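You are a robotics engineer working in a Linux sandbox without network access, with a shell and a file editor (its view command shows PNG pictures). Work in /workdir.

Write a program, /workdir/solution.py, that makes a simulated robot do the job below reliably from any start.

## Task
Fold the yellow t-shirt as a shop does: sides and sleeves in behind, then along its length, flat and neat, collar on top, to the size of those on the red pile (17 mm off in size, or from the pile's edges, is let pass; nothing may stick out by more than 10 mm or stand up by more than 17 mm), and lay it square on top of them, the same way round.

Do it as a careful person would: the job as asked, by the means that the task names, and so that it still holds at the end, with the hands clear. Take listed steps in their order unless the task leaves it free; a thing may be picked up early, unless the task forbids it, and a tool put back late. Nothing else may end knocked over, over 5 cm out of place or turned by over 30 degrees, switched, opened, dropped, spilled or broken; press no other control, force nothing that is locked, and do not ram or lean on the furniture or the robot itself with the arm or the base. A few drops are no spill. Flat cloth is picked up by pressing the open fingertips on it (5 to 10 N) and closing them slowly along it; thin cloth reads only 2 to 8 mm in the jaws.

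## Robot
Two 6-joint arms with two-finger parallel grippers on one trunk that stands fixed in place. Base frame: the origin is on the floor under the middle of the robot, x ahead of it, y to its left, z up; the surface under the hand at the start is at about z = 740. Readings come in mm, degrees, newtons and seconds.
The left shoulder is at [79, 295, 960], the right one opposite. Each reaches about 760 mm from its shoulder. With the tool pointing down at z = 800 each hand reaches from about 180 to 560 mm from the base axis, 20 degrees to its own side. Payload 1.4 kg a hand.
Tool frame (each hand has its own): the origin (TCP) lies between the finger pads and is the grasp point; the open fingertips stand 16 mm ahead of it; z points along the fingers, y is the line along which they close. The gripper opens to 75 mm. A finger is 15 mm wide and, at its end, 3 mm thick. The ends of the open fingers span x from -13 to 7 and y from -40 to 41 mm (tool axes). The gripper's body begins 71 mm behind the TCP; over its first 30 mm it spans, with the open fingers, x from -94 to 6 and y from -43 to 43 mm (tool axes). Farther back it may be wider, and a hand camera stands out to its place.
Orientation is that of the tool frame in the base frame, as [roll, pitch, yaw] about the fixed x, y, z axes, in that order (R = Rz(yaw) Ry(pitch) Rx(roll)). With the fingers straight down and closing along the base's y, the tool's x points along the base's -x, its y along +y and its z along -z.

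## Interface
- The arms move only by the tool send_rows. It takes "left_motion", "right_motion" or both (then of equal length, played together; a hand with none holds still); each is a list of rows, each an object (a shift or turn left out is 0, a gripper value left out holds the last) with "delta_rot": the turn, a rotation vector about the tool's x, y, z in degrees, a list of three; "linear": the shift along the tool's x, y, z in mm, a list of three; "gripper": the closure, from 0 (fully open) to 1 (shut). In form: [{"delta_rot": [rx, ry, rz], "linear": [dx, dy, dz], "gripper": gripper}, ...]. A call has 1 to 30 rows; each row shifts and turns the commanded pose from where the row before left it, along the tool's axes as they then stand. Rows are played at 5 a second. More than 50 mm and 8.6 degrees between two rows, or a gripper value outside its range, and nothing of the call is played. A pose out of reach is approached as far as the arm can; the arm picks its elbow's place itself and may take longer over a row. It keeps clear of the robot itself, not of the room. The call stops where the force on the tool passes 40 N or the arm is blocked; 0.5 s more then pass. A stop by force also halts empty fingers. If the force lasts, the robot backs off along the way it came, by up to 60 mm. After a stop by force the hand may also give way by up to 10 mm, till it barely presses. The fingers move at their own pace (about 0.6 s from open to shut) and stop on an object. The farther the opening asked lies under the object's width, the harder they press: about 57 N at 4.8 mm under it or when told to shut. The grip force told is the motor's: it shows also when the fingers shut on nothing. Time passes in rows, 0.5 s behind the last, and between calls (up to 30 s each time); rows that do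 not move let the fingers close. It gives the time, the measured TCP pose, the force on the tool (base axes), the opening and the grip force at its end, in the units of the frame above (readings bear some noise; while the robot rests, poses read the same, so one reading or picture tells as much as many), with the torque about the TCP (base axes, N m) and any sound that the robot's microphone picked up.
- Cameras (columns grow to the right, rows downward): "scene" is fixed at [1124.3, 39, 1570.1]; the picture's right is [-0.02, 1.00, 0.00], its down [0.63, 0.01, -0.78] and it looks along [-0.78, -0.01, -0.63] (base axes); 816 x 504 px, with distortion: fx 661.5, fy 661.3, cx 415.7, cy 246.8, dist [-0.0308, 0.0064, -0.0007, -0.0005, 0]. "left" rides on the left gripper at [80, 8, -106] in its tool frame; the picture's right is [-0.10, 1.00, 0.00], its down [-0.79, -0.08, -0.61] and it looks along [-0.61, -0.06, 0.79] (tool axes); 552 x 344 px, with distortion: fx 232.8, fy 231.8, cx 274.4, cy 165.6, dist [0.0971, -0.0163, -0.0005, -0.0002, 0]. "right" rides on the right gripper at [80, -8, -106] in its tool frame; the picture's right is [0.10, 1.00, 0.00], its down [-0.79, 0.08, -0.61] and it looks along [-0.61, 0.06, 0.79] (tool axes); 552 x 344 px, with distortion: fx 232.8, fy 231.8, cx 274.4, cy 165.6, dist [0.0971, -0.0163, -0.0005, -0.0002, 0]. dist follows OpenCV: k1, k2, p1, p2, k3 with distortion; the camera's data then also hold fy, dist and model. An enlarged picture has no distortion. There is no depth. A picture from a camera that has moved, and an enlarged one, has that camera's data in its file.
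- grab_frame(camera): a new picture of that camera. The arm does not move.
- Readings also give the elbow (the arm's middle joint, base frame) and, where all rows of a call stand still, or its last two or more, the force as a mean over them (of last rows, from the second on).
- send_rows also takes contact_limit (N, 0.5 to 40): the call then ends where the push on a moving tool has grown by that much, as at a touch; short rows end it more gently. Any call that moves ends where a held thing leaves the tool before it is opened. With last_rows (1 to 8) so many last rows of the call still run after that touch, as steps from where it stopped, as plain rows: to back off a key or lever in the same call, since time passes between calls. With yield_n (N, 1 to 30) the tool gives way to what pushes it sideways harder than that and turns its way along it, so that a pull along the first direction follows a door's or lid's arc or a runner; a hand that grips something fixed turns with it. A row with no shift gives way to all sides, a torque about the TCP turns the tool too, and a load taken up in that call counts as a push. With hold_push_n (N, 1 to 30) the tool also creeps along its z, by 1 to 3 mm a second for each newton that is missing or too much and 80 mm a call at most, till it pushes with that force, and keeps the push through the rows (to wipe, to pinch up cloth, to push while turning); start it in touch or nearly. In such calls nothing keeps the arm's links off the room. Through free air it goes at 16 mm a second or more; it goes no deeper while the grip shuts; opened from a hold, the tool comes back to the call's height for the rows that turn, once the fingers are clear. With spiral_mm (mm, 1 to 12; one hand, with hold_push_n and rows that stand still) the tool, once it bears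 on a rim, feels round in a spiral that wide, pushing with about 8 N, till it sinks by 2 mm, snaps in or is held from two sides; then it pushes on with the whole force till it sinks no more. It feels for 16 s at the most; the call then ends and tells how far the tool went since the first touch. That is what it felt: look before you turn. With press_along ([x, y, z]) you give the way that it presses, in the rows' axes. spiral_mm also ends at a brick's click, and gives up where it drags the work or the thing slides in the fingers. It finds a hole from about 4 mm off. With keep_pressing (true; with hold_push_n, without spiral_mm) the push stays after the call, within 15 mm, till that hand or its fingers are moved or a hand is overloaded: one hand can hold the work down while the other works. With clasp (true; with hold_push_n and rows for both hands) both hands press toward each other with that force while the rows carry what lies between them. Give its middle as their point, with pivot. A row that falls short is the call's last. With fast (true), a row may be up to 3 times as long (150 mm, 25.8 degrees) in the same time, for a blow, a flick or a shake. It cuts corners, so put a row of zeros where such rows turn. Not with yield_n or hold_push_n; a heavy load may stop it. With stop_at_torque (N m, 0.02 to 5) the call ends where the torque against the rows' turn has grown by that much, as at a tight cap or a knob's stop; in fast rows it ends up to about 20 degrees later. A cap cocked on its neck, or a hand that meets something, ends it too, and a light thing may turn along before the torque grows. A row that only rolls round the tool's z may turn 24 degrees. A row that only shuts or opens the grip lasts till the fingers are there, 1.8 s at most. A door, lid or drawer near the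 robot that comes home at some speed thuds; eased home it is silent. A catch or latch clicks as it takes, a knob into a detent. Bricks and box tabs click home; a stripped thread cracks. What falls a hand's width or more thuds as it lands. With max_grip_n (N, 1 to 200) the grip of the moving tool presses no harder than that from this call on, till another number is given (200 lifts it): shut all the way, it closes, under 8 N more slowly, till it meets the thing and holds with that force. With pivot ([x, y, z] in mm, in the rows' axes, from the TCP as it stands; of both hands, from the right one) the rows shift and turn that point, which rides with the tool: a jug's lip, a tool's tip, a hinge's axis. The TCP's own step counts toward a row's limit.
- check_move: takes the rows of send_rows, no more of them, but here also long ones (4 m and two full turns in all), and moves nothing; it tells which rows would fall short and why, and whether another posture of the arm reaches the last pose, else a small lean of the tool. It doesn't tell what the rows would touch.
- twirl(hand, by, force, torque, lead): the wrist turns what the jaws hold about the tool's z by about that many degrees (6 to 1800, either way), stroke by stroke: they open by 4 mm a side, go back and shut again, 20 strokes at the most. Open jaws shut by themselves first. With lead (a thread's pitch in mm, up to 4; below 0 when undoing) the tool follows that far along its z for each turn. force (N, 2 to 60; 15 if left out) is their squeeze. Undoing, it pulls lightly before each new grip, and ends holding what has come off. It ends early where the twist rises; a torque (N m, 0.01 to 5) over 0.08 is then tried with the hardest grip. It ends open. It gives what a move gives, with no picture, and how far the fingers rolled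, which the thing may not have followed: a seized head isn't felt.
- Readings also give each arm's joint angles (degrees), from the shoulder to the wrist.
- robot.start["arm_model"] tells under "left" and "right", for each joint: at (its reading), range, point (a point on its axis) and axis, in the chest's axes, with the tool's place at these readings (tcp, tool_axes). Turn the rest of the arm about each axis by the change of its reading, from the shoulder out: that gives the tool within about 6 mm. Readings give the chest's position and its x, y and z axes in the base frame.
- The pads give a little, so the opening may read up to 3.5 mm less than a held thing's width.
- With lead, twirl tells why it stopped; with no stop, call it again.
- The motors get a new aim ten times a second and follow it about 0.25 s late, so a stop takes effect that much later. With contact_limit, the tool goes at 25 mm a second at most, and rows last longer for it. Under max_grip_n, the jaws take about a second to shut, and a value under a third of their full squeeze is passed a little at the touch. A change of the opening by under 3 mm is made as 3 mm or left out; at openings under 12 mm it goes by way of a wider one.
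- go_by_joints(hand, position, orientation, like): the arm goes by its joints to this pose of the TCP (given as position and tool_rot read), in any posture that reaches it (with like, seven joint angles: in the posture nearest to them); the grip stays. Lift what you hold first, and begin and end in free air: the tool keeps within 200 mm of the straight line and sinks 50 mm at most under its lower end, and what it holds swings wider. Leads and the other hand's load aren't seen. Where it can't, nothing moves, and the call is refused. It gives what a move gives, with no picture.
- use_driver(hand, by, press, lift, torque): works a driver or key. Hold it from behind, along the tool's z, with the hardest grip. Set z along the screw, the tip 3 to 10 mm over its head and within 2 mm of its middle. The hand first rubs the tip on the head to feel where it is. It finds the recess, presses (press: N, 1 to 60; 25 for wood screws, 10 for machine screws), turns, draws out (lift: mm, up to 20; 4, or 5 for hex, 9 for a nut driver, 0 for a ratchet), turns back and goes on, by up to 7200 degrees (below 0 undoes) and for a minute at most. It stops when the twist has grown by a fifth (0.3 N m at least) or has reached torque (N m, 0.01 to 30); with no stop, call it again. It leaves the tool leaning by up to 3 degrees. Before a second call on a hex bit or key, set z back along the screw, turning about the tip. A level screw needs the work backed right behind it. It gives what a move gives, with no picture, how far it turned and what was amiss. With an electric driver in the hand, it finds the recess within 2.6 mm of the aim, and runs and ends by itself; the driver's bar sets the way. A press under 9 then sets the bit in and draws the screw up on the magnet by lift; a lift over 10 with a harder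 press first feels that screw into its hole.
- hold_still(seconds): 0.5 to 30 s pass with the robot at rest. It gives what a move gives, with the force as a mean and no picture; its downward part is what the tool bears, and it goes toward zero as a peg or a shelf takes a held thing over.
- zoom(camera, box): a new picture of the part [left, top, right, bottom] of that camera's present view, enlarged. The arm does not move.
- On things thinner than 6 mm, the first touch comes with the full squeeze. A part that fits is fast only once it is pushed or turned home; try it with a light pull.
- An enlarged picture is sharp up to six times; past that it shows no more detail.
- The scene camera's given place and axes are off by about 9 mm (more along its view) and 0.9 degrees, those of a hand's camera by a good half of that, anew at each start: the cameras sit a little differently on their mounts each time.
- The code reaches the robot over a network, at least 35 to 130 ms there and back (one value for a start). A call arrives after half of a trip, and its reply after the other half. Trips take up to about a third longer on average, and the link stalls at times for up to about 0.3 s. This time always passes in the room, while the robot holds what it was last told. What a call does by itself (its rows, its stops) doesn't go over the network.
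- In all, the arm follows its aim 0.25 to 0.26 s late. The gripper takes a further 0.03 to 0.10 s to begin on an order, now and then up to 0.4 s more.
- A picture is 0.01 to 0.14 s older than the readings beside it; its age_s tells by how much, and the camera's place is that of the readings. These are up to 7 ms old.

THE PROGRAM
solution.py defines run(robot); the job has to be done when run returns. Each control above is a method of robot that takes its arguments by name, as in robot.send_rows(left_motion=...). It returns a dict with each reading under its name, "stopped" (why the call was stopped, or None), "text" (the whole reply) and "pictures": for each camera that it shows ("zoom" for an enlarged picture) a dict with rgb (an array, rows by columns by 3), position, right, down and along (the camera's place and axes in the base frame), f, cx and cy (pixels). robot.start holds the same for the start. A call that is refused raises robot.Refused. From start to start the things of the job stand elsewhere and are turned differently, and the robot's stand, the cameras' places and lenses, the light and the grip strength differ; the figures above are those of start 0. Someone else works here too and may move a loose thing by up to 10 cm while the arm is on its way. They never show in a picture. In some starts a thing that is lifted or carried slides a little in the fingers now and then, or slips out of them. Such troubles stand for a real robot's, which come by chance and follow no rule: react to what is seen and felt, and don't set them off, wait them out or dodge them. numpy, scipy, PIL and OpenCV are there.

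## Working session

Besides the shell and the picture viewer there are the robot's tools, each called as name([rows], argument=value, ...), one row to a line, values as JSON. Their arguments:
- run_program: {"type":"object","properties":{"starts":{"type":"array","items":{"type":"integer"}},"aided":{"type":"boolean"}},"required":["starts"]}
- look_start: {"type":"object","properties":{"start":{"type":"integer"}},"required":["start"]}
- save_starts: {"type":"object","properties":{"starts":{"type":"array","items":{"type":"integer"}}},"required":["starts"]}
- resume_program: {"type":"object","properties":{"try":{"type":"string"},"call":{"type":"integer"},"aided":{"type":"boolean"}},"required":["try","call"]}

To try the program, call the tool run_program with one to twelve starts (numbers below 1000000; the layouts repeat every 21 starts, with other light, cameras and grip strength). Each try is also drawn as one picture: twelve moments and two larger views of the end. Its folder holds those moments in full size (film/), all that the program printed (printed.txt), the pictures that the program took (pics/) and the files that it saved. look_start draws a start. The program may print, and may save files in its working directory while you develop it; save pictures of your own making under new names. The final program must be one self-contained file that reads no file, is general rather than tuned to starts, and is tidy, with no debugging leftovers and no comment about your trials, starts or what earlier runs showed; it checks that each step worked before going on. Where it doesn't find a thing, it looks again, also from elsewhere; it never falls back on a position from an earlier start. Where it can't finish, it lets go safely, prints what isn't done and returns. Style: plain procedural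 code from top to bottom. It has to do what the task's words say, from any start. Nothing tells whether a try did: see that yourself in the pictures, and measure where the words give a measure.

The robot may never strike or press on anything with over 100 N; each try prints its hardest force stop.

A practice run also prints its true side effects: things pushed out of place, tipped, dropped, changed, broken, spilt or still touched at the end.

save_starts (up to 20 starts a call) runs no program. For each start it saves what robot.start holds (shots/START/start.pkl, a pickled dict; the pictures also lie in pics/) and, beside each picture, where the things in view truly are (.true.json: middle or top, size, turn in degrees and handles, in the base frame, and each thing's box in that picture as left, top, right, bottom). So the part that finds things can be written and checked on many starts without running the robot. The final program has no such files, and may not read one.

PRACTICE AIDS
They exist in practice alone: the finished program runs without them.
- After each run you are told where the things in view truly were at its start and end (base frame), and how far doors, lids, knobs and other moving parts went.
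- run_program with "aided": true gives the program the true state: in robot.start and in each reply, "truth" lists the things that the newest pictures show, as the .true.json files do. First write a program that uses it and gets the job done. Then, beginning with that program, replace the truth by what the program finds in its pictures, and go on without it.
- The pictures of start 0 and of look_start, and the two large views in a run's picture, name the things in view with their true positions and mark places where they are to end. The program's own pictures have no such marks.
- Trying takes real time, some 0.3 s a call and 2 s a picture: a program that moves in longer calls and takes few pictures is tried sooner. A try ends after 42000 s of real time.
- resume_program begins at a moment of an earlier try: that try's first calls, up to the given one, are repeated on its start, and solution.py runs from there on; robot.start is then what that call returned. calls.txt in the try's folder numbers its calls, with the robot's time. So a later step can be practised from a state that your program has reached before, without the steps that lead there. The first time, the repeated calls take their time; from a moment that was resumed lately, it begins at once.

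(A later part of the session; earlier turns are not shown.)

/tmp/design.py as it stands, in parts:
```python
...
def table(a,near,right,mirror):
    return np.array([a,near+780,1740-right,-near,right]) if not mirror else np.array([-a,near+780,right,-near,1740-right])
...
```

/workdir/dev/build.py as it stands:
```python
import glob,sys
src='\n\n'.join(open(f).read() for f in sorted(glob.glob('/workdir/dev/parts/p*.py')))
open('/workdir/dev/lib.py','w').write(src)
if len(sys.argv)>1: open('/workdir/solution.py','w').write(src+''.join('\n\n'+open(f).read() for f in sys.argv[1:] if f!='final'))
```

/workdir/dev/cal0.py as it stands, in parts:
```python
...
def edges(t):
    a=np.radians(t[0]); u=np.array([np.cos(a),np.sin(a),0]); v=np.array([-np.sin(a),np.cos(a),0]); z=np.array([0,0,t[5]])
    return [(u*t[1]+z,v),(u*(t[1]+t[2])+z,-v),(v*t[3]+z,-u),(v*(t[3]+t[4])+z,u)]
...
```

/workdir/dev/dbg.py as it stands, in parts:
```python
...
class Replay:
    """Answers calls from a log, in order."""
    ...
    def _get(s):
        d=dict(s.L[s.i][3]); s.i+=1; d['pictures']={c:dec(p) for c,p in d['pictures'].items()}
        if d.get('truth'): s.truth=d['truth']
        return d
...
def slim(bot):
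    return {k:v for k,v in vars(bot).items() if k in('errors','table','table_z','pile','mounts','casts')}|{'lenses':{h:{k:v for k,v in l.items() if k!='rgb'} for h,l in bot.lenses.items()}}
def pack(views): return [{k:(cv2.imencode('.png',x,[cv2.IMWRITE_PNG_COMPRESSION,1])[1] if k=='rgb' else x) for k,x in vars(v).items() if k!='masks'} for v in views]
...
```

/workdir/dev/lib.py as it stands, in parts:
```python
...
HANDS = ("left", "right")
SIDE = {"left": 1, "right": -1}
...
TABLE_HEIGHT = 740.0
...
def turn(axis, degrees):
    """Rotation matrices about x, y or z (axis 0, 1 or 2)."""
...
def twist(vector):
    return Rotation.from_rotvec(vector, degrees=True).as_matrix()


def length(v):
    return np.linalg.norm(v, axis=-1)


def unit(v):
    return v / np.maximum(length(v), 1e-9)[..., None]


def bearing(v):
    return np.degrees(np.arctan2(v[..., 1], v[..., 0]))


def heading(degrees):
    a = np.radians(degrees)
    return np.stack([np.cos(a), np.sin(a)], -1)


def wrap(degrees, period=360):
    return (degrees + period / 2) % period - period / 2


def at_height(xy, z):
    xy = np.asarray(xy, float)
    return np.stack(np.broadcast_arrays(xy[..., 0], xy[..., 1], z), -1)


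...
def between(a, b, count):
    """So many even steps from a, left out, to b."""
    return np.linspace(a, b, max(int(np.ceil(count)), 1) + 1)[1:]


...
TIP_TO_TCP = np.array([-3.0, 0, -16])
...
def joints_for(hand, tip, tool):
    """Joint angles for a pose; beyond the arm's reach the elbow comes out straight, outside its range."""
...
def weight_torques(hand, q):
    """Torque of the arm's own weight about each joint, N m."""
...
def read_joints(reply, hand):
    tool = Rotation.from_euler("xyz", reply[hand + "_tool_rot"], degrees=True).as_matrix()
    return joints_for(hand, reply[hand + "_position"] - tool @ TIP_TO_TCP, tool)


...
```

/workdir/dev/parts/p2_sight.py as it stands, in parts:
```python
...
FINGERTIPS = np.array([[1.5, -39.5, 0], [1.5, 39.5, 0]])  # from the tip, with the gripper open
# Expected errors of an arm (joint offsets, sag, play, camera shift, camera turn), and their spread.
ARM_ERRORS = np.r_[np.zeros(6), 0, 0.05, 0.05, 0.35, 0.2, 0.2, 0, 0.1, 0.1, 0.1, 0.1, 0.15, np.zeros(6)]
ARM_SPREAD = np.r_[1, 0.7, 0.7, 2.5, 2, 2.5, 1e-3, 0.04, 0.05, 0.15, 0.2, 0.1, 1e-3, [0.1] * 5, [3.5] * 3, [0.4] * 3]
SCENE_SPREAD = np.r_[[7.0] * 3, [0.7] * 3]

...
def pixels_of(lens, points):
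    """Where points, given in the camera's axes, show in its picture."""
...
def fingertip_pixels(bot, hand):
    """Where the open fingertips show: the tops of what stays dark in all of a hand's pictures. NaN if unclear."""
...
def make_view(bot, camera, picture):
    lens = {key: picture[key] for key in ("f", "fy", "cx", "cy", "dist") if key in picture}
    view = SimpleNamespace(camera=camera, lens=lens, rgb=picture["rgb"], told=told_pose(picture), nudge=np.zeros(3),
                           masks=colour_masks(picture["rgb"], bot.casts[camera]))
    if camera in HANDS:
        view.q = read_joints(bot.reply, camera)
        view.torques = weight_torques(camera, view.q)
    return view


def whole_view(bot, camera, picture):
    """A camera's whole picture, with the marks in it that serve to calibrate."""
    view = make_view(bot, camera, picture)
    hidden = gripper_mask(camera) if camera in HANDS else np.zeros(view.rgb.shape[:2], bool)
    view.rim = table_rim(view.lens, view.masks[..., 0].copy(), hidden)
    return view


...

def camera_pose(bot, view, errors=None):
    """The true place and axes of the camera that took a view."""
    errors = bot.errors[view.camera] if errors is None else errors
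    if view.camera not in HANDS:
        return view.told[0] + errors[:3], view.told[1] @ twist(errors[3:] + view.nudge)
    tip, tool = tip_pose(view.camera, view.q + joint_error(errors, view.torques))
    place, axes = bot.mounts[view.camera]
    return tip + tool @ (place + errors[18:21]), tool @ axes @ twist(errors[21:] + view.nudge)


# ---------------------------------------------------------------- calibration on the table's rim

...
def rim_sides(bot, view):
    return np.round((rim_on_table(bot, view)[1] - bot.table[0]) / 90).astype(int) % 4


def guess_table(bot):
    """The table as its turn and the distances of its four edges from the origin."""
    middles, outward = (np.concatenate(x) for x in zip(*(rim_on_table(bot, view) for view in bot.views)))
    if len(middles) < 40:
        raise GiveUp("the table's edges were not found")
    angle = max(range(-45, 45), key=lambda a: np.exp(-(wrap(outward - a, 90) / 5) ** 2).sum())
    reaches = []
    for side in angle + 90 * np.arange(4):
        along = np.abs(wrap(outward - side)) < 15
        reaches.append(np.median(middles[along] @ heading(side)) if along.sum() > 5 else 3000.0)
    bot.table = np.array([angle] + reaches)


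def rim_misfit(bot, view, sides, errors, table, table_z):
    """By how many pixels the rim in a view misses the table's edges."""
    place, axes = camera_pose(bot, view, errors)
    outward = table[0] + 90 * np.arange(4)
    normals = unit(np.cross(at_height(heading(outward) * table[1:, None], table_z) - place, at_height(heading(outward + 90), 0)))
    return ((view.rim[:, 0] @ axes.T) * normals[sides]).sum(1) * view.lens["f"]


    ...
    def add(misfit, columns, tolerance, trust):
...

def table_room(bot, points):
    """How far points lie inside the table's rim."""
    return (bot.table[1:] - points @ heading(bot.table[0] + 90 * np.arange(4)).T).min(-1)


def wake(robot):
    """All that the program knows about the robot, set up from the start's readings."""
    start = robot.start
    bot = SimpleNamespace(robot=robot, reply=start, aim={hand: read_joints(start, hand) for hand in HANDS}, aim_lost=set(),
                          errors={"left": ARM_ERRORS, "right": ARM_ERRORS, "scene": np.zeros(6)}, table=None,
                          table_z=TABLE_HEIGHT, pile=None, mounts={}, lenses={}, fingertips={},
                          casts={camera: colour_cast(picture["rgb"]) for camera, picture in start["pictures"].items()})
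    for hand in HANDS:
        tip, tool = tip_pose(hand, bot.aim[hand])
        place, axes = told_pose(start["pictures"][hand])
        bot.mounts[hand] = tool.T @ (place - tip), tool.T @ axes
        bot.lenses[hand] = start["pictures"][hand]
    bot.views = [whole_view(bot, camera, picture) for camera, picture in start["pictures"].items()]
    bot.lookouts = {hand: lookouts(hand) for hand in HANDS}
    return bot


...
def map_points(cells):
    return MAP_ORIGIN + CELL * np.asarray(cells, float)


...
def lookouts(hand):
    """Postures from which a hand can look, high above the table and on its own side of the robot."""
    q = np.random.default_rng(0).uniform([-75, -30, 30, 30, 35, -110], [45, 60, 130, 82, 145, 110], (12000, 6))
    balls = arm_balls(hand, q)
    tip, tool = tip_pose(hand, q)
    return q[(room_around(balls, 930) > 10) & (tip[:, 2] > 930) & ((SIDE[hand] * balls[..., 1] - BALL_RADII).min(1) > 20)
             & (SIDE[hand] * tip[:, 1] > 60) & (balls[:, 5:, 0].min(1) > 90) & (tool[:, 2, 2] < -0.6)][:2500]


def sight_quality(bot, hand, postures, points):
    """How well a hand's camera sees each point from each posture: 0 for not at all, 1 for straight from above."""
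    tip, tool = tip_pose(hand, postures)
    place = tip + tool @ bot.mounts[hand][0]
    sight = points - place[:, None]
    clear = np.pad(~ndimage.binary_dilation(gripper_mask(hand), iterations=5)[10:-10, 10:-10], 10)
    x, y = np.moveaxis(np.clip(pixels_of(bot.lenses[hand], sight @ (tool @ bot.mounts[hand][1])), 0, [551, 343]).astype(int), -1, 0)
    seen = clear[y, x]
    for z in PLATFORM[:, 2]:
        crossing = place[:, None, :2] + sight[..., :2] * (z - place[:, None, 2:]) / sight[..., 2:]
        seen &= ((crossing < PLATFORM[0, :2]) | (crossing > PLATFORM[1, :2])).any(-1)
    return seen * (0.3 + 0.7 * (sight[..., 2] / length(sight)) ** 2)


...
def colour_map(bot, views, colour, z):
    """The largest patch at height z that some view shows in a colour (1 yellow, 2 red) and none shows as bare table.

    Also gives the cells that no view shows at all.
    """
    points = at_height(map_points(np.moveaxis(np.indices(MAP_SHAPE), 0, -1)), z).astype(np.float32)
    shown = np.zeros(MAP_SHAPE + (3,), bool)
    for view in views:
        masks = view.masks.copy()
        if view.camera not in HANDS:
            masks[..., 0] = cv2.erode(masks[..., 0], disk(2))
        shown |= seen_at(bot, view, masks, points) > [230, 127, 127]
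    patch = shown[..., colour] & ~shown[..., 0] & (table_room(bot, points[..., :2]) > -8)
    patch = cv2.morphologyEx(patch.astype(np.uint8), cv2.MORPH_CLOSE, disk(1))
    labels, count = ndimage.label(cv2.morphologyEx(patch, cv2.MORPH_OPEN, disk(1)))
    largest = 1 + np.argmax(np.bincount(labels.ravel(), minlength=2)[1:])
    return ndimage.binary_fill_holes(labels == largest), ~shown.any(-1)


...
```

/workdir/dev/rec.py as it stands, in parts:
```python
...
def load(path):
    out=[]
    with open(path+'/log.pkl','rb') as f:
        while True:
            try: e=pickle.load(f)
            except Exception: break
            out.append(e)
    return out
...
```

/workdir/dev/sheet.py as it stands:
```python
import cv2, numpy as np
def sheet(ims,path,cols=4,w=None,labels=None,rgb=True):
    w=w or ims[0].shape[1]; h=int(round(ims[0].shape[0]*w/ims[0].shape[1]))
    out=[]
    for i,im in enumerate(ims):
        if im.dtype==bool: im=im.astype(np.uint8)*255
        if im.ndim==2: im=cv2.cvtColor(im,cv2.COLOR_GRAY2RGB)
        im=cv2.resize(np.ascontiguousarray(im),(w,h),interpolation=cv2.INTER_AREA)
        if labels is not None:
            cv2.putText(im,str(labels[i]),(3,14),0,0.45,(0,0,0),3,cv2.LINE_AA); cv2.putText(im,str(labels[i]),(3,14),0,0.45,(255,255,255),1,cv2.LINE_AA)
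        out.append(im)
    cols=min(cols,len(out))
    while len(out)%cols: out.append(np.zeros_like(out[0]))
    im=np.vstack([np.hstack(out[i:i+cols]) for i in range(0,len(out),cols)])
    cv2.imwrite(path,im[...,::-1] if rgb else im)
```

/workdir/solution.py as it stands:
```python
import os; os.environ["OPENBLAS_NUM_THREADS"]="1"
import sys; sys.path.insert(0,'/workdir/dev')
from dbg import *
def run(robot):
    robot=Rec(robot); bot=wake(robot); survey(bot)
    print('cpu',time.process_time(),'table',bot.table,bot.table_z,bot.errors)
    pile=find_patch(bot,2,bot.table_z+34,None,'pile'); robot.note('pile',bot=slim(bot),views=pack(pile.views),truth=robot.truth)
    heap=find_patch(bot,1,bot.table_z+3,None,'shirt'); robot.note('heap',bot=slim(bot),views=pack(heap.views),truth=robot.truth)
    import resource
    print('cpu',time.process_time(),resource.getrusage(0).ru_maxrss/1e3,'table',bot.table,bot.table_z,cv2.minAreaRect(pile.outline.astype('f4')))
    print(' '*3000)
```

```bash
cd /workdir; cat > /tmp/d.py <<'E'
from dbg import *
np.set_printoptions(precision=2)
def track(run):
    L=[e for e in load('/workdir/runs/'+run) if not e[1].startswith('note')]
    st=L[0][3]; out={h:[] for h in HANDS}
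    for h in HANDS:
        R=Rotation.from_euler('xyz',st[h+'_tool_rot'],degrees=True).as_matrix(); p=np.array(st[h+'_position'],float)
        q=joints_for(h,p-R@TIP_TO_TCP,R); Q=[q]
        for n,name,k,d in L[1:]:
            if name=='go_by_joints' and k['hand']==h:
                R=Rotation.from_euler('xyz',k['orientation'],degrees=True).as_matrix(); p=np.array(k['position'])
            if name!='send_rows' or h+'_motion' not in k: continue
            if d['stopped'] or 'out of reach' in d['text']: break
            for r in k[h+'_motion']:
                p=p+R@r['linear']; R=R@twist(r['delta_rot']); Q.append(joints_for(h,p-R@TIP_TO_TCP,R))
            qq=np.array(Q); lag=np.zeros(6)
            for dq in np.diff(qq,axis=0): lag=np.clip(lag+dq,-1,1)
            out[h].append((Q[-1],read_joints(d,h)-Q[-1],lag,Q[-1]-Q[-2],np.array(d[h+'_position'])-p,np.array(d[h+'_force'])))
    return out
for s in (0,1,3,4,5,11,13,16):
    o=track(f'006_start{s}')
    for h in HANDS:
        q,e,lag,v,pe,F=(np.array(x) for x in zip(*o[h])); tau=weight_torques(h,q)
        co=[];rs=[]
        for j in range(6):
            A=np.c_[np.ones(len(q)),lag[:,j],tau[:,j]-tau[:,j].mean(),v[:,j]]; c=np.linalg.lstsq(A,e[:,j],rcond=None)[0]; co.append(c); rs.append((e[:,j]-A@c).std())
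        co=np.array(co); print(s,h,len(q),'const',co[:,0],'fric',co[:,1],'grav',co[:,2],'vel',co[:,3],'res',np.array(rs),'poserr',pe.mean(0),pe.std(0))
q,e,lag,v,pe,F=(np.array(x) for x in zip(*o['right']))
for a in zip(e,v,pe,F): print(*a)
E
dev/py /tmp/d.py
```

```text
0 left 20 const [ 0.06  0.71 -1.11  0.59  0.08 -0.16] fric [-0.4  -0.6  -0.91 -0.86 -0.21 -0.56] grav [ 0.    0.05  3.42  0.74  0.32 -5.39] vel [ 0.09 -0.04  0.2   0.48  0.02  0.05] res [0.33 1.53 2.75 1.23 0.22 0.28] poserr [1.42 0.2  0.53] [2.64 1.95 3.17]
0 right 20 const [-0.04 -0.04 -0.06 -0.05 -0.05 -0.12] fric [-0.07 -0.74 -0.11  0.16 -0.27 -0.09] grav [ 0.    0.06  0.42 -0.16  0.23  2.62] vel [-0.    0.12 -0.01 -0.03 -0.   -0.02] res [0.21 0.42 1.06 0.69 0.2  0.27] poserr [ 0.36  0.07 -0.03] [1.92 1.72 2.14]
1 left 20 const [-0.03 -0.11  0.31 -0.28 -0.05 -0.03] fric [-0.19 -0.38 -0.15 -0.09 -0.29 -0.1 ] grav [ 0.   -0.05  0.3  -0.08  0.28  1.  ] vel [ 0.01  0.07 -0.04 -0.04  0.02 -0.01] res [0.15 0.33 0.46 0.33 0.15 0.26] poserr [ 0.09  0.22 -0.44] [1.77 1.13 1.69]
1 right 20 const [ 0.03  0.13 -0.24  0.08  0.   -0.05] fric [-0.16 -0.33  0.02 -0.09 -0.34 -0.22] grav [ 0.    0.03  0.97  0.53  0.21 -3.35] vel [-0.    0.01 -0.05 -0.02  0.01 -0.01] res [0.15 0.35 0.77 0.49 0.19 0.19] poserr [ 0.41  0.36 -0.15] [1.45 1.09 1.65]
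3 left 20 const [-0.1  -0.02  0.03  0.11 -0.08 -0.13] fric [-0.1  -0.46  0.19  0.07 -0.21 -0.27] grav [ 0.    0.07 -0.5  -0.02  0.24 -0.6 ] vel [-0.01  0.06 -0.12 -0.1   0.01 -0.02] res [0.24 0.6  0.93 0.5  0.18 0.23] poserr [-0.11  1.01 -0.66] [1.82 1.41 1.99]
3 right 20 const [ 0.01  0.33 -0.56  0.2  -0.07 -0.02] fric [-0.31 -0.88 -0.45 -0.42 -0.31 -0.34] grav [ 0.    0.12  1.74  0.56 -0.5  -4.2 ] vel [ 0.02  0.03  0.07  0.15 -0.02  0.02] res [0.33 0.82 1.66 0.8  0.28 0.25] poserr [0.29 0.26 0.38] [2.38 1.65 1.75]
4 left 20 const [-0.21  0.17 -0.24  0.04 -0.17 -0.08] fric [-0.21 -0.29 -0.15 -0.2  -0.2  -0.19] grav [  0.    -0.04   0.02   0.19  -0.36 -10.8 ] vel [-0.03  0.08 -0.04 -0.02 -0.07  0.01] res [0.43 0.4  0.42 0.39 0.36 0.33] poserr [0.89 0.49 0.1 ] [1.96 2.22 1.95]
4 right 20 const [ 0.01  0.19 -0.07  0.03  0.02 -0.06] fric [-0.15 -0.55  0.02 -0.16 -0.18  0.05] grav [ 0.    0.04  0.12 -0.09  0.06  1.16] vel [ 0.02  0.07 -0.05 -0.06  0.   -0.02] res [0.27 0.47 0.9  0.53 0.22 0.26] poserr [ 0.3  -0.05 -0.8 ] [2.45 1.62 1.67]
5 left 20 const [-0.1   0.1  -0.15  0.11 -0.13 -0.06] fric [ 0.04 -0.18 -0.41 -0.43 -0.23 -0.07] grav [ 0.   -0.   -0.73 -0.38 -0.19 -1.78] vel [-0.02  0.08  0.06 -0.   -0.03 -0.01] res [0.26 0.45 0.67 0.45 0.26 0.24] poserr [ 0.05  0.23 -0.29] [1.44 1.55 1.74]
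5 right 20 const [-0.15  0.04 -0.02 -0.07 -0.08 -0.24] fric [-0.02 -0.61  0.07 -0.19 -0.14 -0.12] grav [ 0.    0.   -0.87  0.12 -0.16 -0.65] vel [-0.03  0.14  0.   -0.05 -0.04 -0.01] res [0.26 0.49 0.7  0.43 0.22 0.31] poserr [ 0.29 -0.4   0.22] [1.94 1.39 2.01]
11 left 20 const [-0.01 -0.    0.21 -0.17  0.04  0.01] fric [-0.26 -0.3  -0.04 -0.14 -0.09 -0.17] grav [ 0.   -0.01  0.25 -0.51 -0.25 -0.2 ] vel [ 0.03  0.01 -0.08  0.   -0.05 -0.  ] res [0.23 0.51 0.56 0.4  0.16 0.19] poserr [ 0.26  0.32 -0.84] [2.31 1.46 2.73]
11 right 20 const [ 0.01 -0.18  0.45 -0.38 -0.   -0.08] fric [-0.08 -0.72  0.02 -0.08 -0.04 -0.44] grav [ 0.   -0.12 -0.51 -0.49 -0.13 -3.6 ] vel [ 0.01  0.16 -0.11 -0.01 -0.04  0.02] res [0.29 0.87 1.63 0.99 0.21 0.24] poserr [ 0.55  0.01 -0.98] [2.54 1.9  2.29]
13 left 22 const [-0.13 -0.11  0.34 -0.24 -0.07 -0.12] fric [-0.2  -0.25  0.21  0.23 -0.18 -0.16] grav [ 0.   -0.02 -1.17 -0.06  0.45  2.2 ] vel [ 0.02  0.03 -0.14 -0.24 -0.01 -0.02] res [0.27 0.77 1.22 0.69 0.22 0.29] poserr [ 0.42  0.35 -0.31] [1.91 2.06 2.31]
13 right 22 const [-0.14  0.18 -0.19 -0.09 -0.08 -0.16] fric [-0.22 -0.03 -0.45 -0.44 -0.26 -0.11] grav [ 0.   -0.04  0.44 -0.23  0.05  2.25] vel [ 0.01  0.03  0.02  0.1   0.01 -0.01] res [0.26 0.57 1.14 0.63 0.16 0.32] poserr [ 0.7  -0.98 -0.59] [2.15 2.02 2.56]
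16 left 20 const [ 0.    0.16 -0.13 -0.01  0.03  0.06] fric [-0.25 -0.35  0.01 -0.46 -0.36  0.11] grav [ 0.    0.03 -0.48  0.22 -0.67 -5.87] vel [ 0.04  0.04  0.02  0.03  0.01 -0.03] res [0.15 0.23 0.48 0.41 0.15 0.29] poserr [ 0.68 -0.04 -0.48] [1.69 1.08 1.35]
16 right 20 const [ 0.01  0.15 -0.18  0.16  0.03 -0.09] fric [-0.17 -0.38  0.16 -0.16 -0.39 -0.25] grav [ 0.    0.08  0.64  0.48 -0.33 -0.7 ] vel [ 0.02 -0.    0.    0.03  0.03  0.  ] res [0.16 0.26 0.41 0.25 0.14 0.12] poserr [-0.11  0.01 -0.14] [1.34 1.3  1.44]
[-0.04  0.25 -0.69  0.95 -0.18 -0.29] [-5.09  2.35 -3.17 -3.05  2.61  2.47] [-1.84 -0.22 -0.16] [-9.3 -2.3 -3. ]
[ 0.25  0.07 -0.29 -0.42  0.45  0.36] [ 2.5  -8.06  8.13  2.52 -1.25 -3.75] [2.68 1.33 1.21] [ 3.7 -0.1  1.5]
[0.12 0.06 0.01 0.44 0.3  0.08] [ -2.5    3.72  -3.75  -2.52 -11.27  -8.74] [-1.46 -0.55 -1.03] [-1.3  0.3 -1.4]
[-0.31  0.46 -0.36  0.07 -0.43  0.08] [  3.75  -3.71  -3.74   1.2    2.51 -10.02] [1.57 0.79 0.04] [-0.5 -1.2 -4.4]
[-0.11 -0.56  0.19 -0.74  0.23 -0.13] [-10.63   4.98   2.51   0.69  -2.5    0.63] [ 0.24 -1.99  0.15] [ 0.9 -2.1  1.9]
[ 0.06 -0.25  0.18  0.13 -0.35  0.21] [ 6.25  0.61 -2.51 -3.8   1.88 -3.77] [-1.57  1.54  0.98] [-6.3 -0.6 -2.5]
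[ 0.24  1.09 -2.04  0.67 -0.09  0.27] [ 6.25 -4.92 -9.96  7.45  6.32 -5.01] [1.04 2.63 1.98] [2.1 1.4 3.2]
[ 0.25  0.08 -0.12  0.25  0.17  0.11] [-2.5   6.21  6.25 -1.15 -5.01 -2.48] [-1.16  1.23 -0.28] [7.5 1.3 3.7]
[ 0.03  0.75 -0.6   0.62  0.52  0.06] [-5.   -0.62 -2.5  -2.54  0.   -1.88] [ 1.19 -1.93 -5.27] [-2.7  1.7 -2.6]
[ 0.35  0.03 -0.05  0.22  0.1   0.2 ] [-2.5  -4.33 11.89 -5.61  6.89  0.  ] [ 1.46  1.26 -0.32] [ 5.  -1.4 -0.1]
[-0.21 -0.33  0.39  0.19 -0.05 -0.44] [ 8.61  0.23 -6.09  8.16 -8.18 12.95] [-1.27 -1.85 -0.62] [-2.7 -1.3 -3.5]
[-0.04 -0.21 -0.01  0.48 -0.1   0.25] [ 0.29  0.88 -0.64 -1.72  1.64 -6.67] [-1.8  -1.08  0.09] [-0.2 -0.1  0.5]
[ 0.1   0.32 -0.68  0.38  0.24 -0.38] [-1.81  1.39 -1.09  2.81 -3.35  3.3 ] [0.98 0.2  0.44] [ 0.2  1.8 -0.7]
[-0.17 -0.1   0.05  0.15 -0.41 -0.46] [ 0.09  0.03  0.35 -0.46  0.56 13.39] [-0.74 -0.7   1.34] [ 2.5 -0.4  1.4]
[-0.13 -0.06  0.01  0.21 -0.42 -0.54] [ 0.  0.  0.  0. -0.  0.] [-0.94 -0.4   1.24] [0.  0.3 0.1]
[-0.05  0.21  0.12 -0.24 -0.2   0.04] [  2.04  -3.88   2.37  -0.05   0.94 -11.71] [ 0.89  0.7  -1.03] [ 4.7 -0.5  2.9]
[-0.32 -0.37  0.35  0.36 -0.68 -0.05] [ 0.29  0.88 -0.64 -1.72  1.64 -6.67] [-1.92 -1.87 -0.82] [-5.6 -1.8 -4.7]
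[ 0.31 -0.22  0.17 -0.23  0.35 -0.18] [-1.81  1.39 -1.09  2.81 -3.35  3.3 ] [-0.41  1.28  0.11] [-7.   0.3 -3.5]
[-0.15  0.3  -0.4   0.36 -0.3   0.1 ] [ 1.52 -2.05  0.69 -0.52  1.44 -1.31] [ 0.16  0.06 -0.09] [1.2 0.2 2.9]
[ 0.02  0.13 -0.12  0.01  0.29 -0.23] [-0.8  -0.2   1.57  0.17 -1.31  8.51] [ 0.71 -0.25 -0.78] [1.8 0.7 0.8]
```

```bash
cd /workdir/dev; cat > parts/p1_arm.py <<'E'
# ---------------------------------------------------------------- the arms

JOINT_LOW = np.array([-148.0, -88, 24, -88, 20, -118])
JOINT_HIGH = np.array([173.0, 118, 175, 88, 160, 118])
STIFFNESS = np.array([80.0, 80, 80, 10, 10, 10])         # N m per radian
UPPER_ARM, FOREARM, FOREARM_CRANK, WRIST = 264.0, 252.3, 13.76, 73.8
WRIST_TO_TIP = np.array([47.0, 0, 182.5])                # tool axes; the tip is midway between the fingertips
TIP_TO_TCP = np.array([-3.0, 0, -16])
FULL_OPENING = 75.0
PLATFORM = np.array([[-60.0, -420, 833], [180, 420, 893]])
# Balls that cover a gripper and its camera: place from the tip in tool axes, and radius.
HAND_BALLS = np.array([[77.0, 0, -122, 20], [30, 0, -140, 16], [-47, 0, -135, 34], [-12, 30, -98, 16],
                       [-12, -30, -98, 16], [-82, 30, -98, 16], [-82, -30, -98, 16], [-18, 0, -55, 18]])
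BALL_RADII = np.r_[[40.0, 40, 52, 40, 40, 42, 40, 36], HAND_BALLS[:, 3]]
PARKED = np.array([-55.0, -15, 95, 75, 90, 0])


def arm_model(hand, errors):
    """An arm with these errors: of its joints (offset, sag, play), of its camera and of its root."""
    offset, sag, play, camera_shift, camera_turn, shift, tilt = np.split(errors, [6, 12, 18, 21, 24, 27])
    return SimpleNamespace(side=SIDE[hand], root=[60, 300 * SIDE[hand], 960] + shift, upright=twist(np.r_[tilt, 0]),
                           offset=offset, sag=sag, play=play, camera_shift=camera_shift, camera_turn=camera_turn)


AS_TOLD = {hand: arm_model(hand, np.zeros(29)) for hand in HANDS}


def arm_chain(arm, q):
    """For joint angles: a point on each joint's axis, the axes, the tip's place and the tool's axes."""
    q, s = np.moveaxis(np.asarray(q, float), -1, 0), arm.side
    plane = arm.upright @ turn(2, -s * q[0])
    shoulder = arm.root + 20 * plane[..., 0]
    elbow = shoulder + UPPER_ARM * (plane @ turn(1, q[1]))[..., 2]
    knuckle = elbow + FOREARM * (plane @ turn(1, q[1] + q[2] - FOREARM_CRANK))[..., 2]
    pitched = plane @ turn(1, q[1] + q[2] + q[3])
    wrist = knuckle + WRIST * pitched[..., 2]
    tool = pitched @ turn(0, -s * (q[4] - 90)) @ turn(2, -s * q[5])
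    points = np.stack([shoulder - 20 * plane[..., 0], shoulder, elbow, knuckle, wrist, wrist], -2)
    axes = np.stack([-s * plane[..., 2]] + 3 * [plane[..., 1]] + [-s * pitched[..., 0], -s * tool[..., 2]], -2)
    return points, axes, wrist + tool @ WRIST_TO_TIP, tool


def tip_pose(arm, q):
    return arm_chain(arm, q)[2:]


def joints_for(arm, tip, tool):
    """Joint angles for a pose; beyond the arm's reach the elbow comes out straight, outside its range."""
    s = arm.side
    wrist = (tip - tool @ WRIST_TO_TIP - arm.root) @ arm.upright
    swing = bearing(wrist)
    m = turn(2, -swing) @ (arm.upright.T @ tool)
    pitch = (np.arctan2(m[..., 0, 2], m[..., 2, 2]) + 1) % (2 * np.pi) - 1
    out = length(wrist[..., :2]) - 20 - WRIST * np.sin(pitch)
    up = wrist[..., 2] - WRIST * np.cos(pitch)
    bend = np.arccos(np.clip((out ** 2 + up ** 2 - UPPER_ARM ** 2 - FOREARM ** 2) / (2 * UPPER_ARM * FOREARM), -1, 1))
    shoulder = np.degrees(np.arctan2(out, up) - np.arctan2(FOREARM * np.sin(bend), UPPER_ARM + FOREARM * np.cos(bend)))
    elbow = np.degrees(bend) + FOREARM_CRANK
    return np.stack([-s * swing, shoulder, elbow, np.degrees(pitch) - shoulder - elbow,
                     90 + s * np.degrees(np.arcsin(np.clip(m[..., 1, 2], -1, 1))),
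                     -s * np.degrees(np.arctan2(m[..., 1, 0], m[..., 1, 1]))], -1)


def pointing_down(yaw, lean=0.0, roll=0.0):
    """Tool axes with the fingers down and leaning toward yaw; with no roll the jaws close across that way."""
    return turn(2, yaw) @ turn(1, 180 - np.asarray(lean, float)) @ turn(2, roll)


def joint_room(arm, q):
    return np.minimum(q - arm.offset - JOINT_LOW, JOINT_HIGH - q + arm.offset).min(-1)


def arm_balls(arm, q):
    points, axes, tip, tool = arm_chain(arm, q)
    _, shoulder, elbow, knuckle, wrist, _ = np.moveaxis(points, -2, 0)
    links = [(2 * shoulder + elbow) / 3, (shoulder + 2 * elbow) / 3, elbow, (2 * elbow + knuckle) / 3,
             (elbow + 2 * knuckle) / 3, knuckle, wrist + 60 * arm.side * axes[..., 4, :], wrist]
    return np.concatenate([np.stack(links, -2), tip[..., None, :] + HAND_BALLS[:, :3] @ np.swapaxes(tool, -1, -2)], -2)


def room_around(balls, floor):
    """Least gap from an arm to the robot's platform and to the level `floor`."""
    outside = np.maximum(np.maximum(PLATFORM[0] - balls, balls - PLATFORM[1]), 0)
    return (np.minimum(length(outside) - 14, balls[..., 2] - floor) - BALL_RADII)[..., 2:].min(-1)


def room_between(balls, others):
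    squares = (balls ** 2).sum(-1)[..., None] + (others ** 2).sum(-1)[..., None, :] - 2 * balls @ np.swapaxes(others, -1, -2)
    return (np.sqrt(np.abs(squares)) - BALL_RADII[:, None] - BALL_RADII).min((-1, -2))


def weight_torques(arm, q):
    """Torque of the arm's own weight about each joint, N m."""
    points, axes, _, tool = arm_chain(arm, q)
    _, shoulder, elbow, knuckle, wrist, _ = np.moveaxis(points, -2, 0)
    masses = [(1.4, (shoulder + elbow) / 2), (0.95, (elbow + knuckle) / 2), (0.46, 0.2 * knuckle + 0.8 * wrist),
              (0.38, wrist), (0.7, wrist + tool @ [5, 0, 80])]
    return sum((np.cross(place[..., None, :] - points, [0, 0, -0.00981 * mass]) * axes).sum(-1) * (np.arange(6) <= link)
               for link, (mass, place) in enumerate(masses, 1))


def joint_error(arm, torques):
    """How far the joints truly stand from their readings."""
    return arm.offset + arm.sag * torques + arm.play * np.tanh(torques / 0.05)


def pushing(arm, q, force):
    """The joint aim with which the soft arm, held at q, pushes its tip with this force."""
    points, axes, tip, _ = arm_chain(arm, q)
    return q + np.degrees((np.cross(tip[..., None, :] - points, force) * axes).sum(-1) / 1000 / STIFFNESS)


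def as_read(arm, q):
    return q - joint_error(arm, weight_torques(arm, q))


def as_true(arm, q):
    return q + joint_error(arm, weight_torques(arm, q))


def read_joints(reply, hand):
    tool = Rotation.from_euler("xyz", reply[hand + "_tool_rot"], degrees=True).as_matrix()
    return joints_for(AS_TOLD[hand], reply[hand + "_position"] - tool @ TIP_TO_TCP, tool)


def joints_now(bot, hand):
    return as_true(bot.arms[hand], read_joints(bot.reply, hand))


def joints_aimed(bot, hand):
    return as_true(bot.arms[hand], bot.aim[hand])


def tip_now(bot, hand):
    return tip_pose(bot.arms[hand], joints_now(bot, hand))[0]


def row_steps(hand, path):
    """Shifts and turns of the TCP, in its own axes, along a path of joint angles."""
    tip, tool = tip_pose(AS_TOLD[hand], path)
    back = np.swapaxes(tool[:-1], 1, 2)
    shifts = (back @ np.diff(tip + tool @ TIP_TO_TCP, axis=0)[..., None])[..., 0]
    return shifts, Rotation.from_matrix(back @ tool[1:]).as_rotvec(degrees=True)


def play(bot, paths, openings=(), speed=220.0):
    """Move the hands together through true joint angles, with an opening (or None) for each step.

    Steps too long for one row at this speed (mm a second, one for all steps or for each) are divided.
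    Tells whether the move ran to its end.
    """
    count = max(len(path) for path in paths.values())
    paths = {hand: np.vstack([bot.aim[hand], as_read(bot.arms[hand], np.array(path))])[np.minimum(np.arange(count + 1), len(path))]
             for hand, path in paths.items()}
    parts = np.ones(count, int)
    for hand, path in paths.items():
        path[1:] = np.clip(path[1:], JOINT_LOW, JOINT_HIGH - 1.5)
        shifts, turns = row_steps(hand, path)
        parts = np.maximum(parts, np.ceil(np.maximum(5 * length(shifts) / speed, length(turns) / 17) - 0.1).astype(int))
    rows = {}
    for hand, path in paths.items():
        fine = np.vstack([path[:1]] + [between(a, b, n) for a, b, n in zip(path, path[1:], parts)])
        rows[hand] = [{"linear": s.tolist(), "delta_rot": t.tolist()} for s, t in zip(*row_steps(hand, fine))]
        for index, opening in zip(np.cumsum(parts) - parts, openings):
            if opening is not None:
                rows[hand][index]["gripper"] = float(1 - opening / FULL_OPENING)
        bot.aim[hand] = path[-1]
    fast = any(length(row["linear"]) > 49.9 or length(row["delta_rot"]) > 8.55 for hand in rows for row in rows[hand])
    for first in range(0, parts.sum(), 30):
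        bot.reply = bot.robot.send_rows(**{hand + "_motion": rows[hand][first:first + 30] for hand in rows}, fast=bool(fast))
        if bot.reply["stopped"] or "out of reach" in bot.reply["text"]:
            for hand in rows:
                bot.aim[hand] = read_joints(bot.reply, hand)
                bot.aim_lost.add(hand)
            return False
    return True


def travel(bot, goals, opening=None):
    """Bring hands through free air to these joint angles, by a way on which the arms meet nothing."""
    ways = {}
    for hand, arm in bot.arms.items():
        start = joints_aimed(bot, hand)
        goal = goals.get(hand, start)
        middle = (start + goal) / 2
        raised = np.r_[middle[0], middle[1] - 15, middle[2:]]
        drawn_in = np.r_[min(middle[0], 10), 0, 90, 70, 90, middle[5]]
        ways[hand] = []
        for via in [middle, raised, start, goal, drawn_in] if hand in goals else [start]:
            q = np.vstack([start, between(start, via, 8), between(via, goal, 8)])
            balls = arm_balls(arm, q)
            gaps = [room_around(balls, bot.table_z + 60), tip_pose(arm, q)[0][:, 2] - bot.table_z - 130]
            ways[hand].append(SimpleNamespace(q=q, balls=balls, gaps=gaps))

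    def shortfall(pair):
        gaps = [room_between(pair[0].balls, pair[1].balls) - 25] + pair[0].gaps + pair[1].gaps
        return round(sum(max(min(gap[0], gap[-1], 0) - gap.min(), 0) for gap in gaps) / 3)

    best = dict(zip(HANDS, min(itertools.product(ways["left"], ways["right"]), key=shortfall)))
    return play(bot, {hand: best[hand].q[[4, 8, 12, 16]] for hand in goals}, [opening], 480)


def regain_aim(bot):
    """After a move that was cut short the commanded pose is unknown: command a known one."""
    for hand in sorted(bot.aim_lost):
        tip, tool = tip_pose(AS_TOLD[hand], bot.aim[hand])
        try:
            bot.reply = bot.robot.go_by_joints(hand=hand, position=(tip + tool @ TIP_TO_TCP).tolist(),
                                               orientation=Rotation.from_matrix(tool).as_euler("xyz", degrees=True).tolist(),
                                               like=bot.reply[hand + "_joint angles"])
            bot.aim_lost.discard(hand)
        except bot.robot.Refused:
            bot.aim[hand] = read_joints(bot.reply, hand)
E
python3 - <<'E'
s=open('parts/p2_sight.py').read()
def rep(a,b,n=1):
    global s
    assert s.count(a)>=1,a
    s=s.replace(a,b)
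rep(s[s.index("# Expected errors of an arm"):s.index("SCENE_SPREAD")],'''# Expected errors of an arm, in the order of arm_model, and their spread.
ARM_ERRORS = np.r_[np.zeros(6), 0, 0.05, 0.05, 0.3, 0.2, 0.2, 0, 0.1, 0.1, 0.1, 0.1, 0.15, np.zeros(9), 0, -0.9]
ARM_SPREAD = np.r_[[0.35] * 3, 2.5, 2, 2.5, 1e-3, 0.03, 0.04, 0.12, 0.15, 0.1, 1e-3, [0.05] * 5, [4] * 3, [0.35] * 3,
                   [20] * 3, 0.25, 0.3]
MID_POSTURE = np.array([0.0, 30, 105, 45, 90, 0])        # here the readings place the tip best
''')
rep("view.torques = weight_torques(camera, view.q)","view.torques = weight_torques(AS_TOLD[camera], view.q)")
rep(s[s.index("def camera_pose"):s.index("# ---------------------------------------------------------------- calibration")],'''def camera_pose(bot, view, arm=None):
    """The true place and axes of the camera that took a view."""
    if view.camera not in HANDS:
        return view.told[0] + bot.scene_errors[:3], view.told[1] @ twist(bot.scene_errors[3:] + view.nudge)
    arm = arm or bot.arms[view.camera]
    tip, tool = tip_pose(arm, view.q + joint_error(arm, view.torques))
    place, axes = bot.mounts[view.camera]
    return tip + tool @ (place + arm.camera_shift), tool @ axes @ twist(arm.camera_turn + view.nudge)


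''')
rep('''    if len(middles) < 40:''','''    middles, outward = middles[length(middles) < 1600], outward[length(middles) < 1600]
    if len(middles) < 40:''')
rep(s[s.index("def rim_misfit"):s.index("def table_room")],'''def rim_misfit(place, axes, rim, sides, table, table_z):
    """By what angle, in radians, rays to the rim from cameras at these places miss the table's edges."""
    outward = table[0] + 90 * sides
    normals = unit(np.cross(at_height(heading(outward) * table[1 + sides, None], table_z) - place, at_height(heading(outward + 90), 0)))
    return ((axes @ rim[..., None])[..., 0] * normals).sum(1)


def calibrate(bot, tolerances):
    """Fit the errors of both arms and all cameras, and the table's place, to the rim and fingertips seen so far."""
    spread = np.r_[ARM_SPREAD, ARM_SPREAD, SCENE_SPREAD, 20, [300] * 4, 1.5]
    expected = np.r_[ARM_ERRORS, ARM_ERRORS, np.zeros(6), bot.table, TABLE_HEIGHT]
    owned = {"left": np.arange(29), "right": np.arange(29, 58), "scene": np.arange(58, 64)}
    x = np.r_[bot.errors, bot.table, bot.table_z]

    def misfit(x, camera):
        views = [view for view in bot.views if view.camera == camera]
        errors, firm = x[owned[camera]], []
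        if camera in HANDS:
            arm, (place, axes) = arm_model(camera, errors), bot.mounts[camera]
            fingertips = pixels_of(bot.lenses[camera], (FINGERTIPS - place - arm.camera_shift) @ axes @ twist(arm.camera_turn))
            off_reading = tip_pose(arm, as_true(arm, MID_POSTURE))[0] - tip_pose(AS_TOLD[camera], MID_POSTURE)[0]
            firm = np.r_[np.nan_to_num(fingertips - bot.fingertips[camera]).ravel(), off_reading / 3]
            places, turns = camera_pose(bot, SimpleNamespace(camera=camera, nudge=0, q=np.array([view.q for view in views]),
                                                             torques=np.array([view.torques for view in views])), arm)
        else:
            places, turns = (np.array([views[0].told[0] + errors[:3]]), np.array([views[0].told[1] @ twist(errors[3:])]))
        owner = np.repeat(np.arange(len(views)), [len(view.rim) for view in views])
        rim = np.vstack([view.rim[:, 0] for view in views])
        return np.r_[rim_misfit(places[owner], turns[owner], rim, sides[camera], x[64:69], x[69]) * views[0].lens["f"], firm]

    for tolerance in tolerances:
        sides = {camera: np.concatenate([rim_sides(bot, view) for view in bot.views if view.camera == camera]) for camera in owned}
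        normal, gradient = np.eye(len(x)), (x - expected) / spread
        for camera, own in owned.items():
            now = misfit(x, camera)
            slopes = np.zeros((len(now), len(x)))
            for column in np.r_[own, 64:70]:
                slopes[:, column] = (misfit(x + 1e-4 * spread * (np.arange(len(x)) == column), camera) - now) / 1e-4
            weights = 0.5 / tolerance ** 2 / (1 + (now / tolerance) ** 2) ** 2
            weights[len(sides[camera]):] = 1 / (1 + (now[len(sides[camera]):] / 15) ** 2)
            normal += slopes.T * weights @ slopes
            gradient += slopes.T * weights @ now
        x = x - spread * np.linalg.solve(normal, gradient)
        set_errors(bot, x[:64])
        bot.table, bot.table_z = x[64:69], x[69]


def set_errors(bot, errors):
    bot.errors, bot.scene_errors = errors, errors[58:]
    bot.arms = {"left": arm_model("left", errors[:29]), "right": arm_model("right", errors[29:58])}


def settle_view(bot, view):
    """Take out what play in the joints has left of a single view's error."""
    sides = rim_sides(bot, view)

    def misfit(nudge):
        view.nudge = nudge
        return np.r_[rim_misfit(*camera_pose(bot, view), view.rim[:, 0], sides, bot.table, bot.table_z) * view.lens["f"], nudge / 0.2]

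    view.nudge = least_squares(misfit, np.zeros(3), loss="cauchy", f_scale=1.5, max_nfev=12).x


''')
rep('''                          errors={"left": ARM_ERRORS, "right": ARM_ERRORS, "scene": np.zeros(6)}, table=None,
                          table_z=TABLE_HEIGHT,''','''                          table=None, table_z=TABLE_HEIGHT,''')
rep('''    for hand in HANDS:
        tip, tool = tip_pose(hand, bot.aim[hand])''','''    set_errors(bot, np.r_[ARM_ERRORS, ARM_ERRORS, np.zeros(6)])
    for hand in HANDS:
        tip, tool = tip_pose(AS_TOLD[hand], bot.aim[hand])''')
rep('''    balls = arm_balls(hand, q)
    tip, tool = tip_pose(hand, q)''','''    balls = arm_balls(AS_TOLD[hand], q)
    tip, tool = tip_pose(AS_TOLD[hand], q)''')
rep("tip, tool = tip_pose(hand, postures)","tip, tool = tip_pose(bot.arms[hand], postures)")
rep("(table_room(bot, points[..., :2]) > -8)","(table_room(bot, points[..., :2]) > (12 if colour == 2 else -8))")
open('parts/p2_sight.py','w').write(s)
s=open('dbg.py').read()
rep("('errors','table','table_z','pile','mounts','casts')","('errors','arms','scene_errors','table','table_z','pile','mounts','casts','fingertips')")
open('dbg.py','w').write(s)
E
python3 build.py; cat > /tmp/e.py <<'E'
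from dbg import *
import time
for s in (0,1,3,4,5,11,13,14,16,17,19,20):
    R=Replay(f'006_start{s}'); bot=wake(R); n=0
    for i in range(1,len(R.L)):
        name,k=R.L[i][1],R.L[i][2]; R.i=i; d=R._get()
        if 'time_s' in d and 'left_position' in d: bot.reply=d
        if name=='grab_frame' and k['camera']!='scene':
            bot.views.append(whole_view(bot,k['camera'],d['pictures'][k['camera']])); n+=1
            if n==20:
                t=time.process_time(); bot.fingertips={h:fingertip_pixels(bot,h) for h in HANDS}; guess_table(bot); calibrate(bot,(20,12,7,4,2,1.2,1)); t=time.process_time()-t; t0=bot.table.copy()
    calibrate(bot,(1,1))
    tr=[x for e in R.L for x in e[3].get('truth',[]) if 'red' in x['name'] and x['centre'][2]>765][0]
    p,_=colour_map(bot,[v for v in bot.views if length(camera_pose(bot,v)[0][:2]-tr['centre'][:2])<420],2,bot.table_z+33)
    r=cv2.minAreaRect(map_points(np.argwhere(p)).astype('f4'))
    print(s,'%.1f s'%t,t0,bot.table,round(bot.table_z,1),'pile',np.array(r[0])-tr['centre'][:2],np.array(r[1]),round(wrap(r[2]-tr['yaw'],90),1))
E
./py /tmp/e.py
```

```text
0 0.6 s [  45.4  942.8  958.7 -156.5  764.9] [  45.3  944.7  957.3 -156.9  765.5] 739.9 pile [-0.5 -1.5] [222.  183.8] 1.0
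1 0.6 s [  -0.2  988.2 1164.3 -205.6  559.4] [  -0.2  988.9 1163.7 -206.4  559.6] 740.4 pile [-5.2  3.5] [185.3 220.1] -0.3
3 0.7 s [ -44.9 1038.1 1375.4 -257.3  364.3] [ -44.9 1037.7 1372.7 -256.5  362.6] 740.5 pile [-3.  6.] [184.2 220.7] 2.0
4 0.7 s [  -0.1 1041.1 1266.9 -257.   461.5] [  -0.2 1040.7 1266.  -255.7  461. ] 740.2 pile [-9.  -0.5] [232.6 185.6] 0.3
5 0.6 s [   0.3  990.5 1014.7 -206.1  717.7] [   0.4  990.3 1015.1 -206.2  716.6] 739.8 pile [0.  1.8] [222.3 188.4] -0.5
11 0.6 s [ -45.5  711.2  995.9 1021.6 -209.4] [ -45.4  712.2  996.2 1011.5 -209.3] 740.3 pile [-2.9 -5.2] [223.4 185.2] 0.4
13 0.6 s [  45.2 1266.1 -258.3  467.5 1038.2] [  45.3 1265.7 -258.1  466.9 1039.2] 740.1 pile [1.9 1.3] [184.1 221.5] -0.7
14 0.6 s [  45.1 1091.1 2999.5 -306.1  515. ] [  45.1 1091.5 2999.1 -306.   515. ] 740.2 pile [ 4.9 10.4] [244.9 198.2] -0.9
16 0.6 s [ -45.1  513.8 1039.5 1207.4 -255.8] [ -45.1  513.2 1040.7 1205.5 -256.2] 740.3 pile [-3.1 -2.5] [217.4 184.7] 0.5
17 0.6 s [  45.  1047.7 1162.8 -257.5  567.7] [  45.2 1044.9 1158.1 -256.6  567.1] 740.1 pile [ 1.6 -2.6] [217.1 180.8] -0.3
19 0.6 s [ -45.3 1041.1 1278.  -257.3  462.2] [ -45.2 1040.1 1279.1 -256.9  463.1] 739.8 pile [-1.4  2.2] [180.8 219.6] -0.1
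20 0.6 s [  -0.  1093.5 1013.1 -306.3  716.8] [  -0.  1091.8 1013.3 -306.1  716.4] 740.4 pile [-4.1 -0. ] [222.  186.1] -0.9
```

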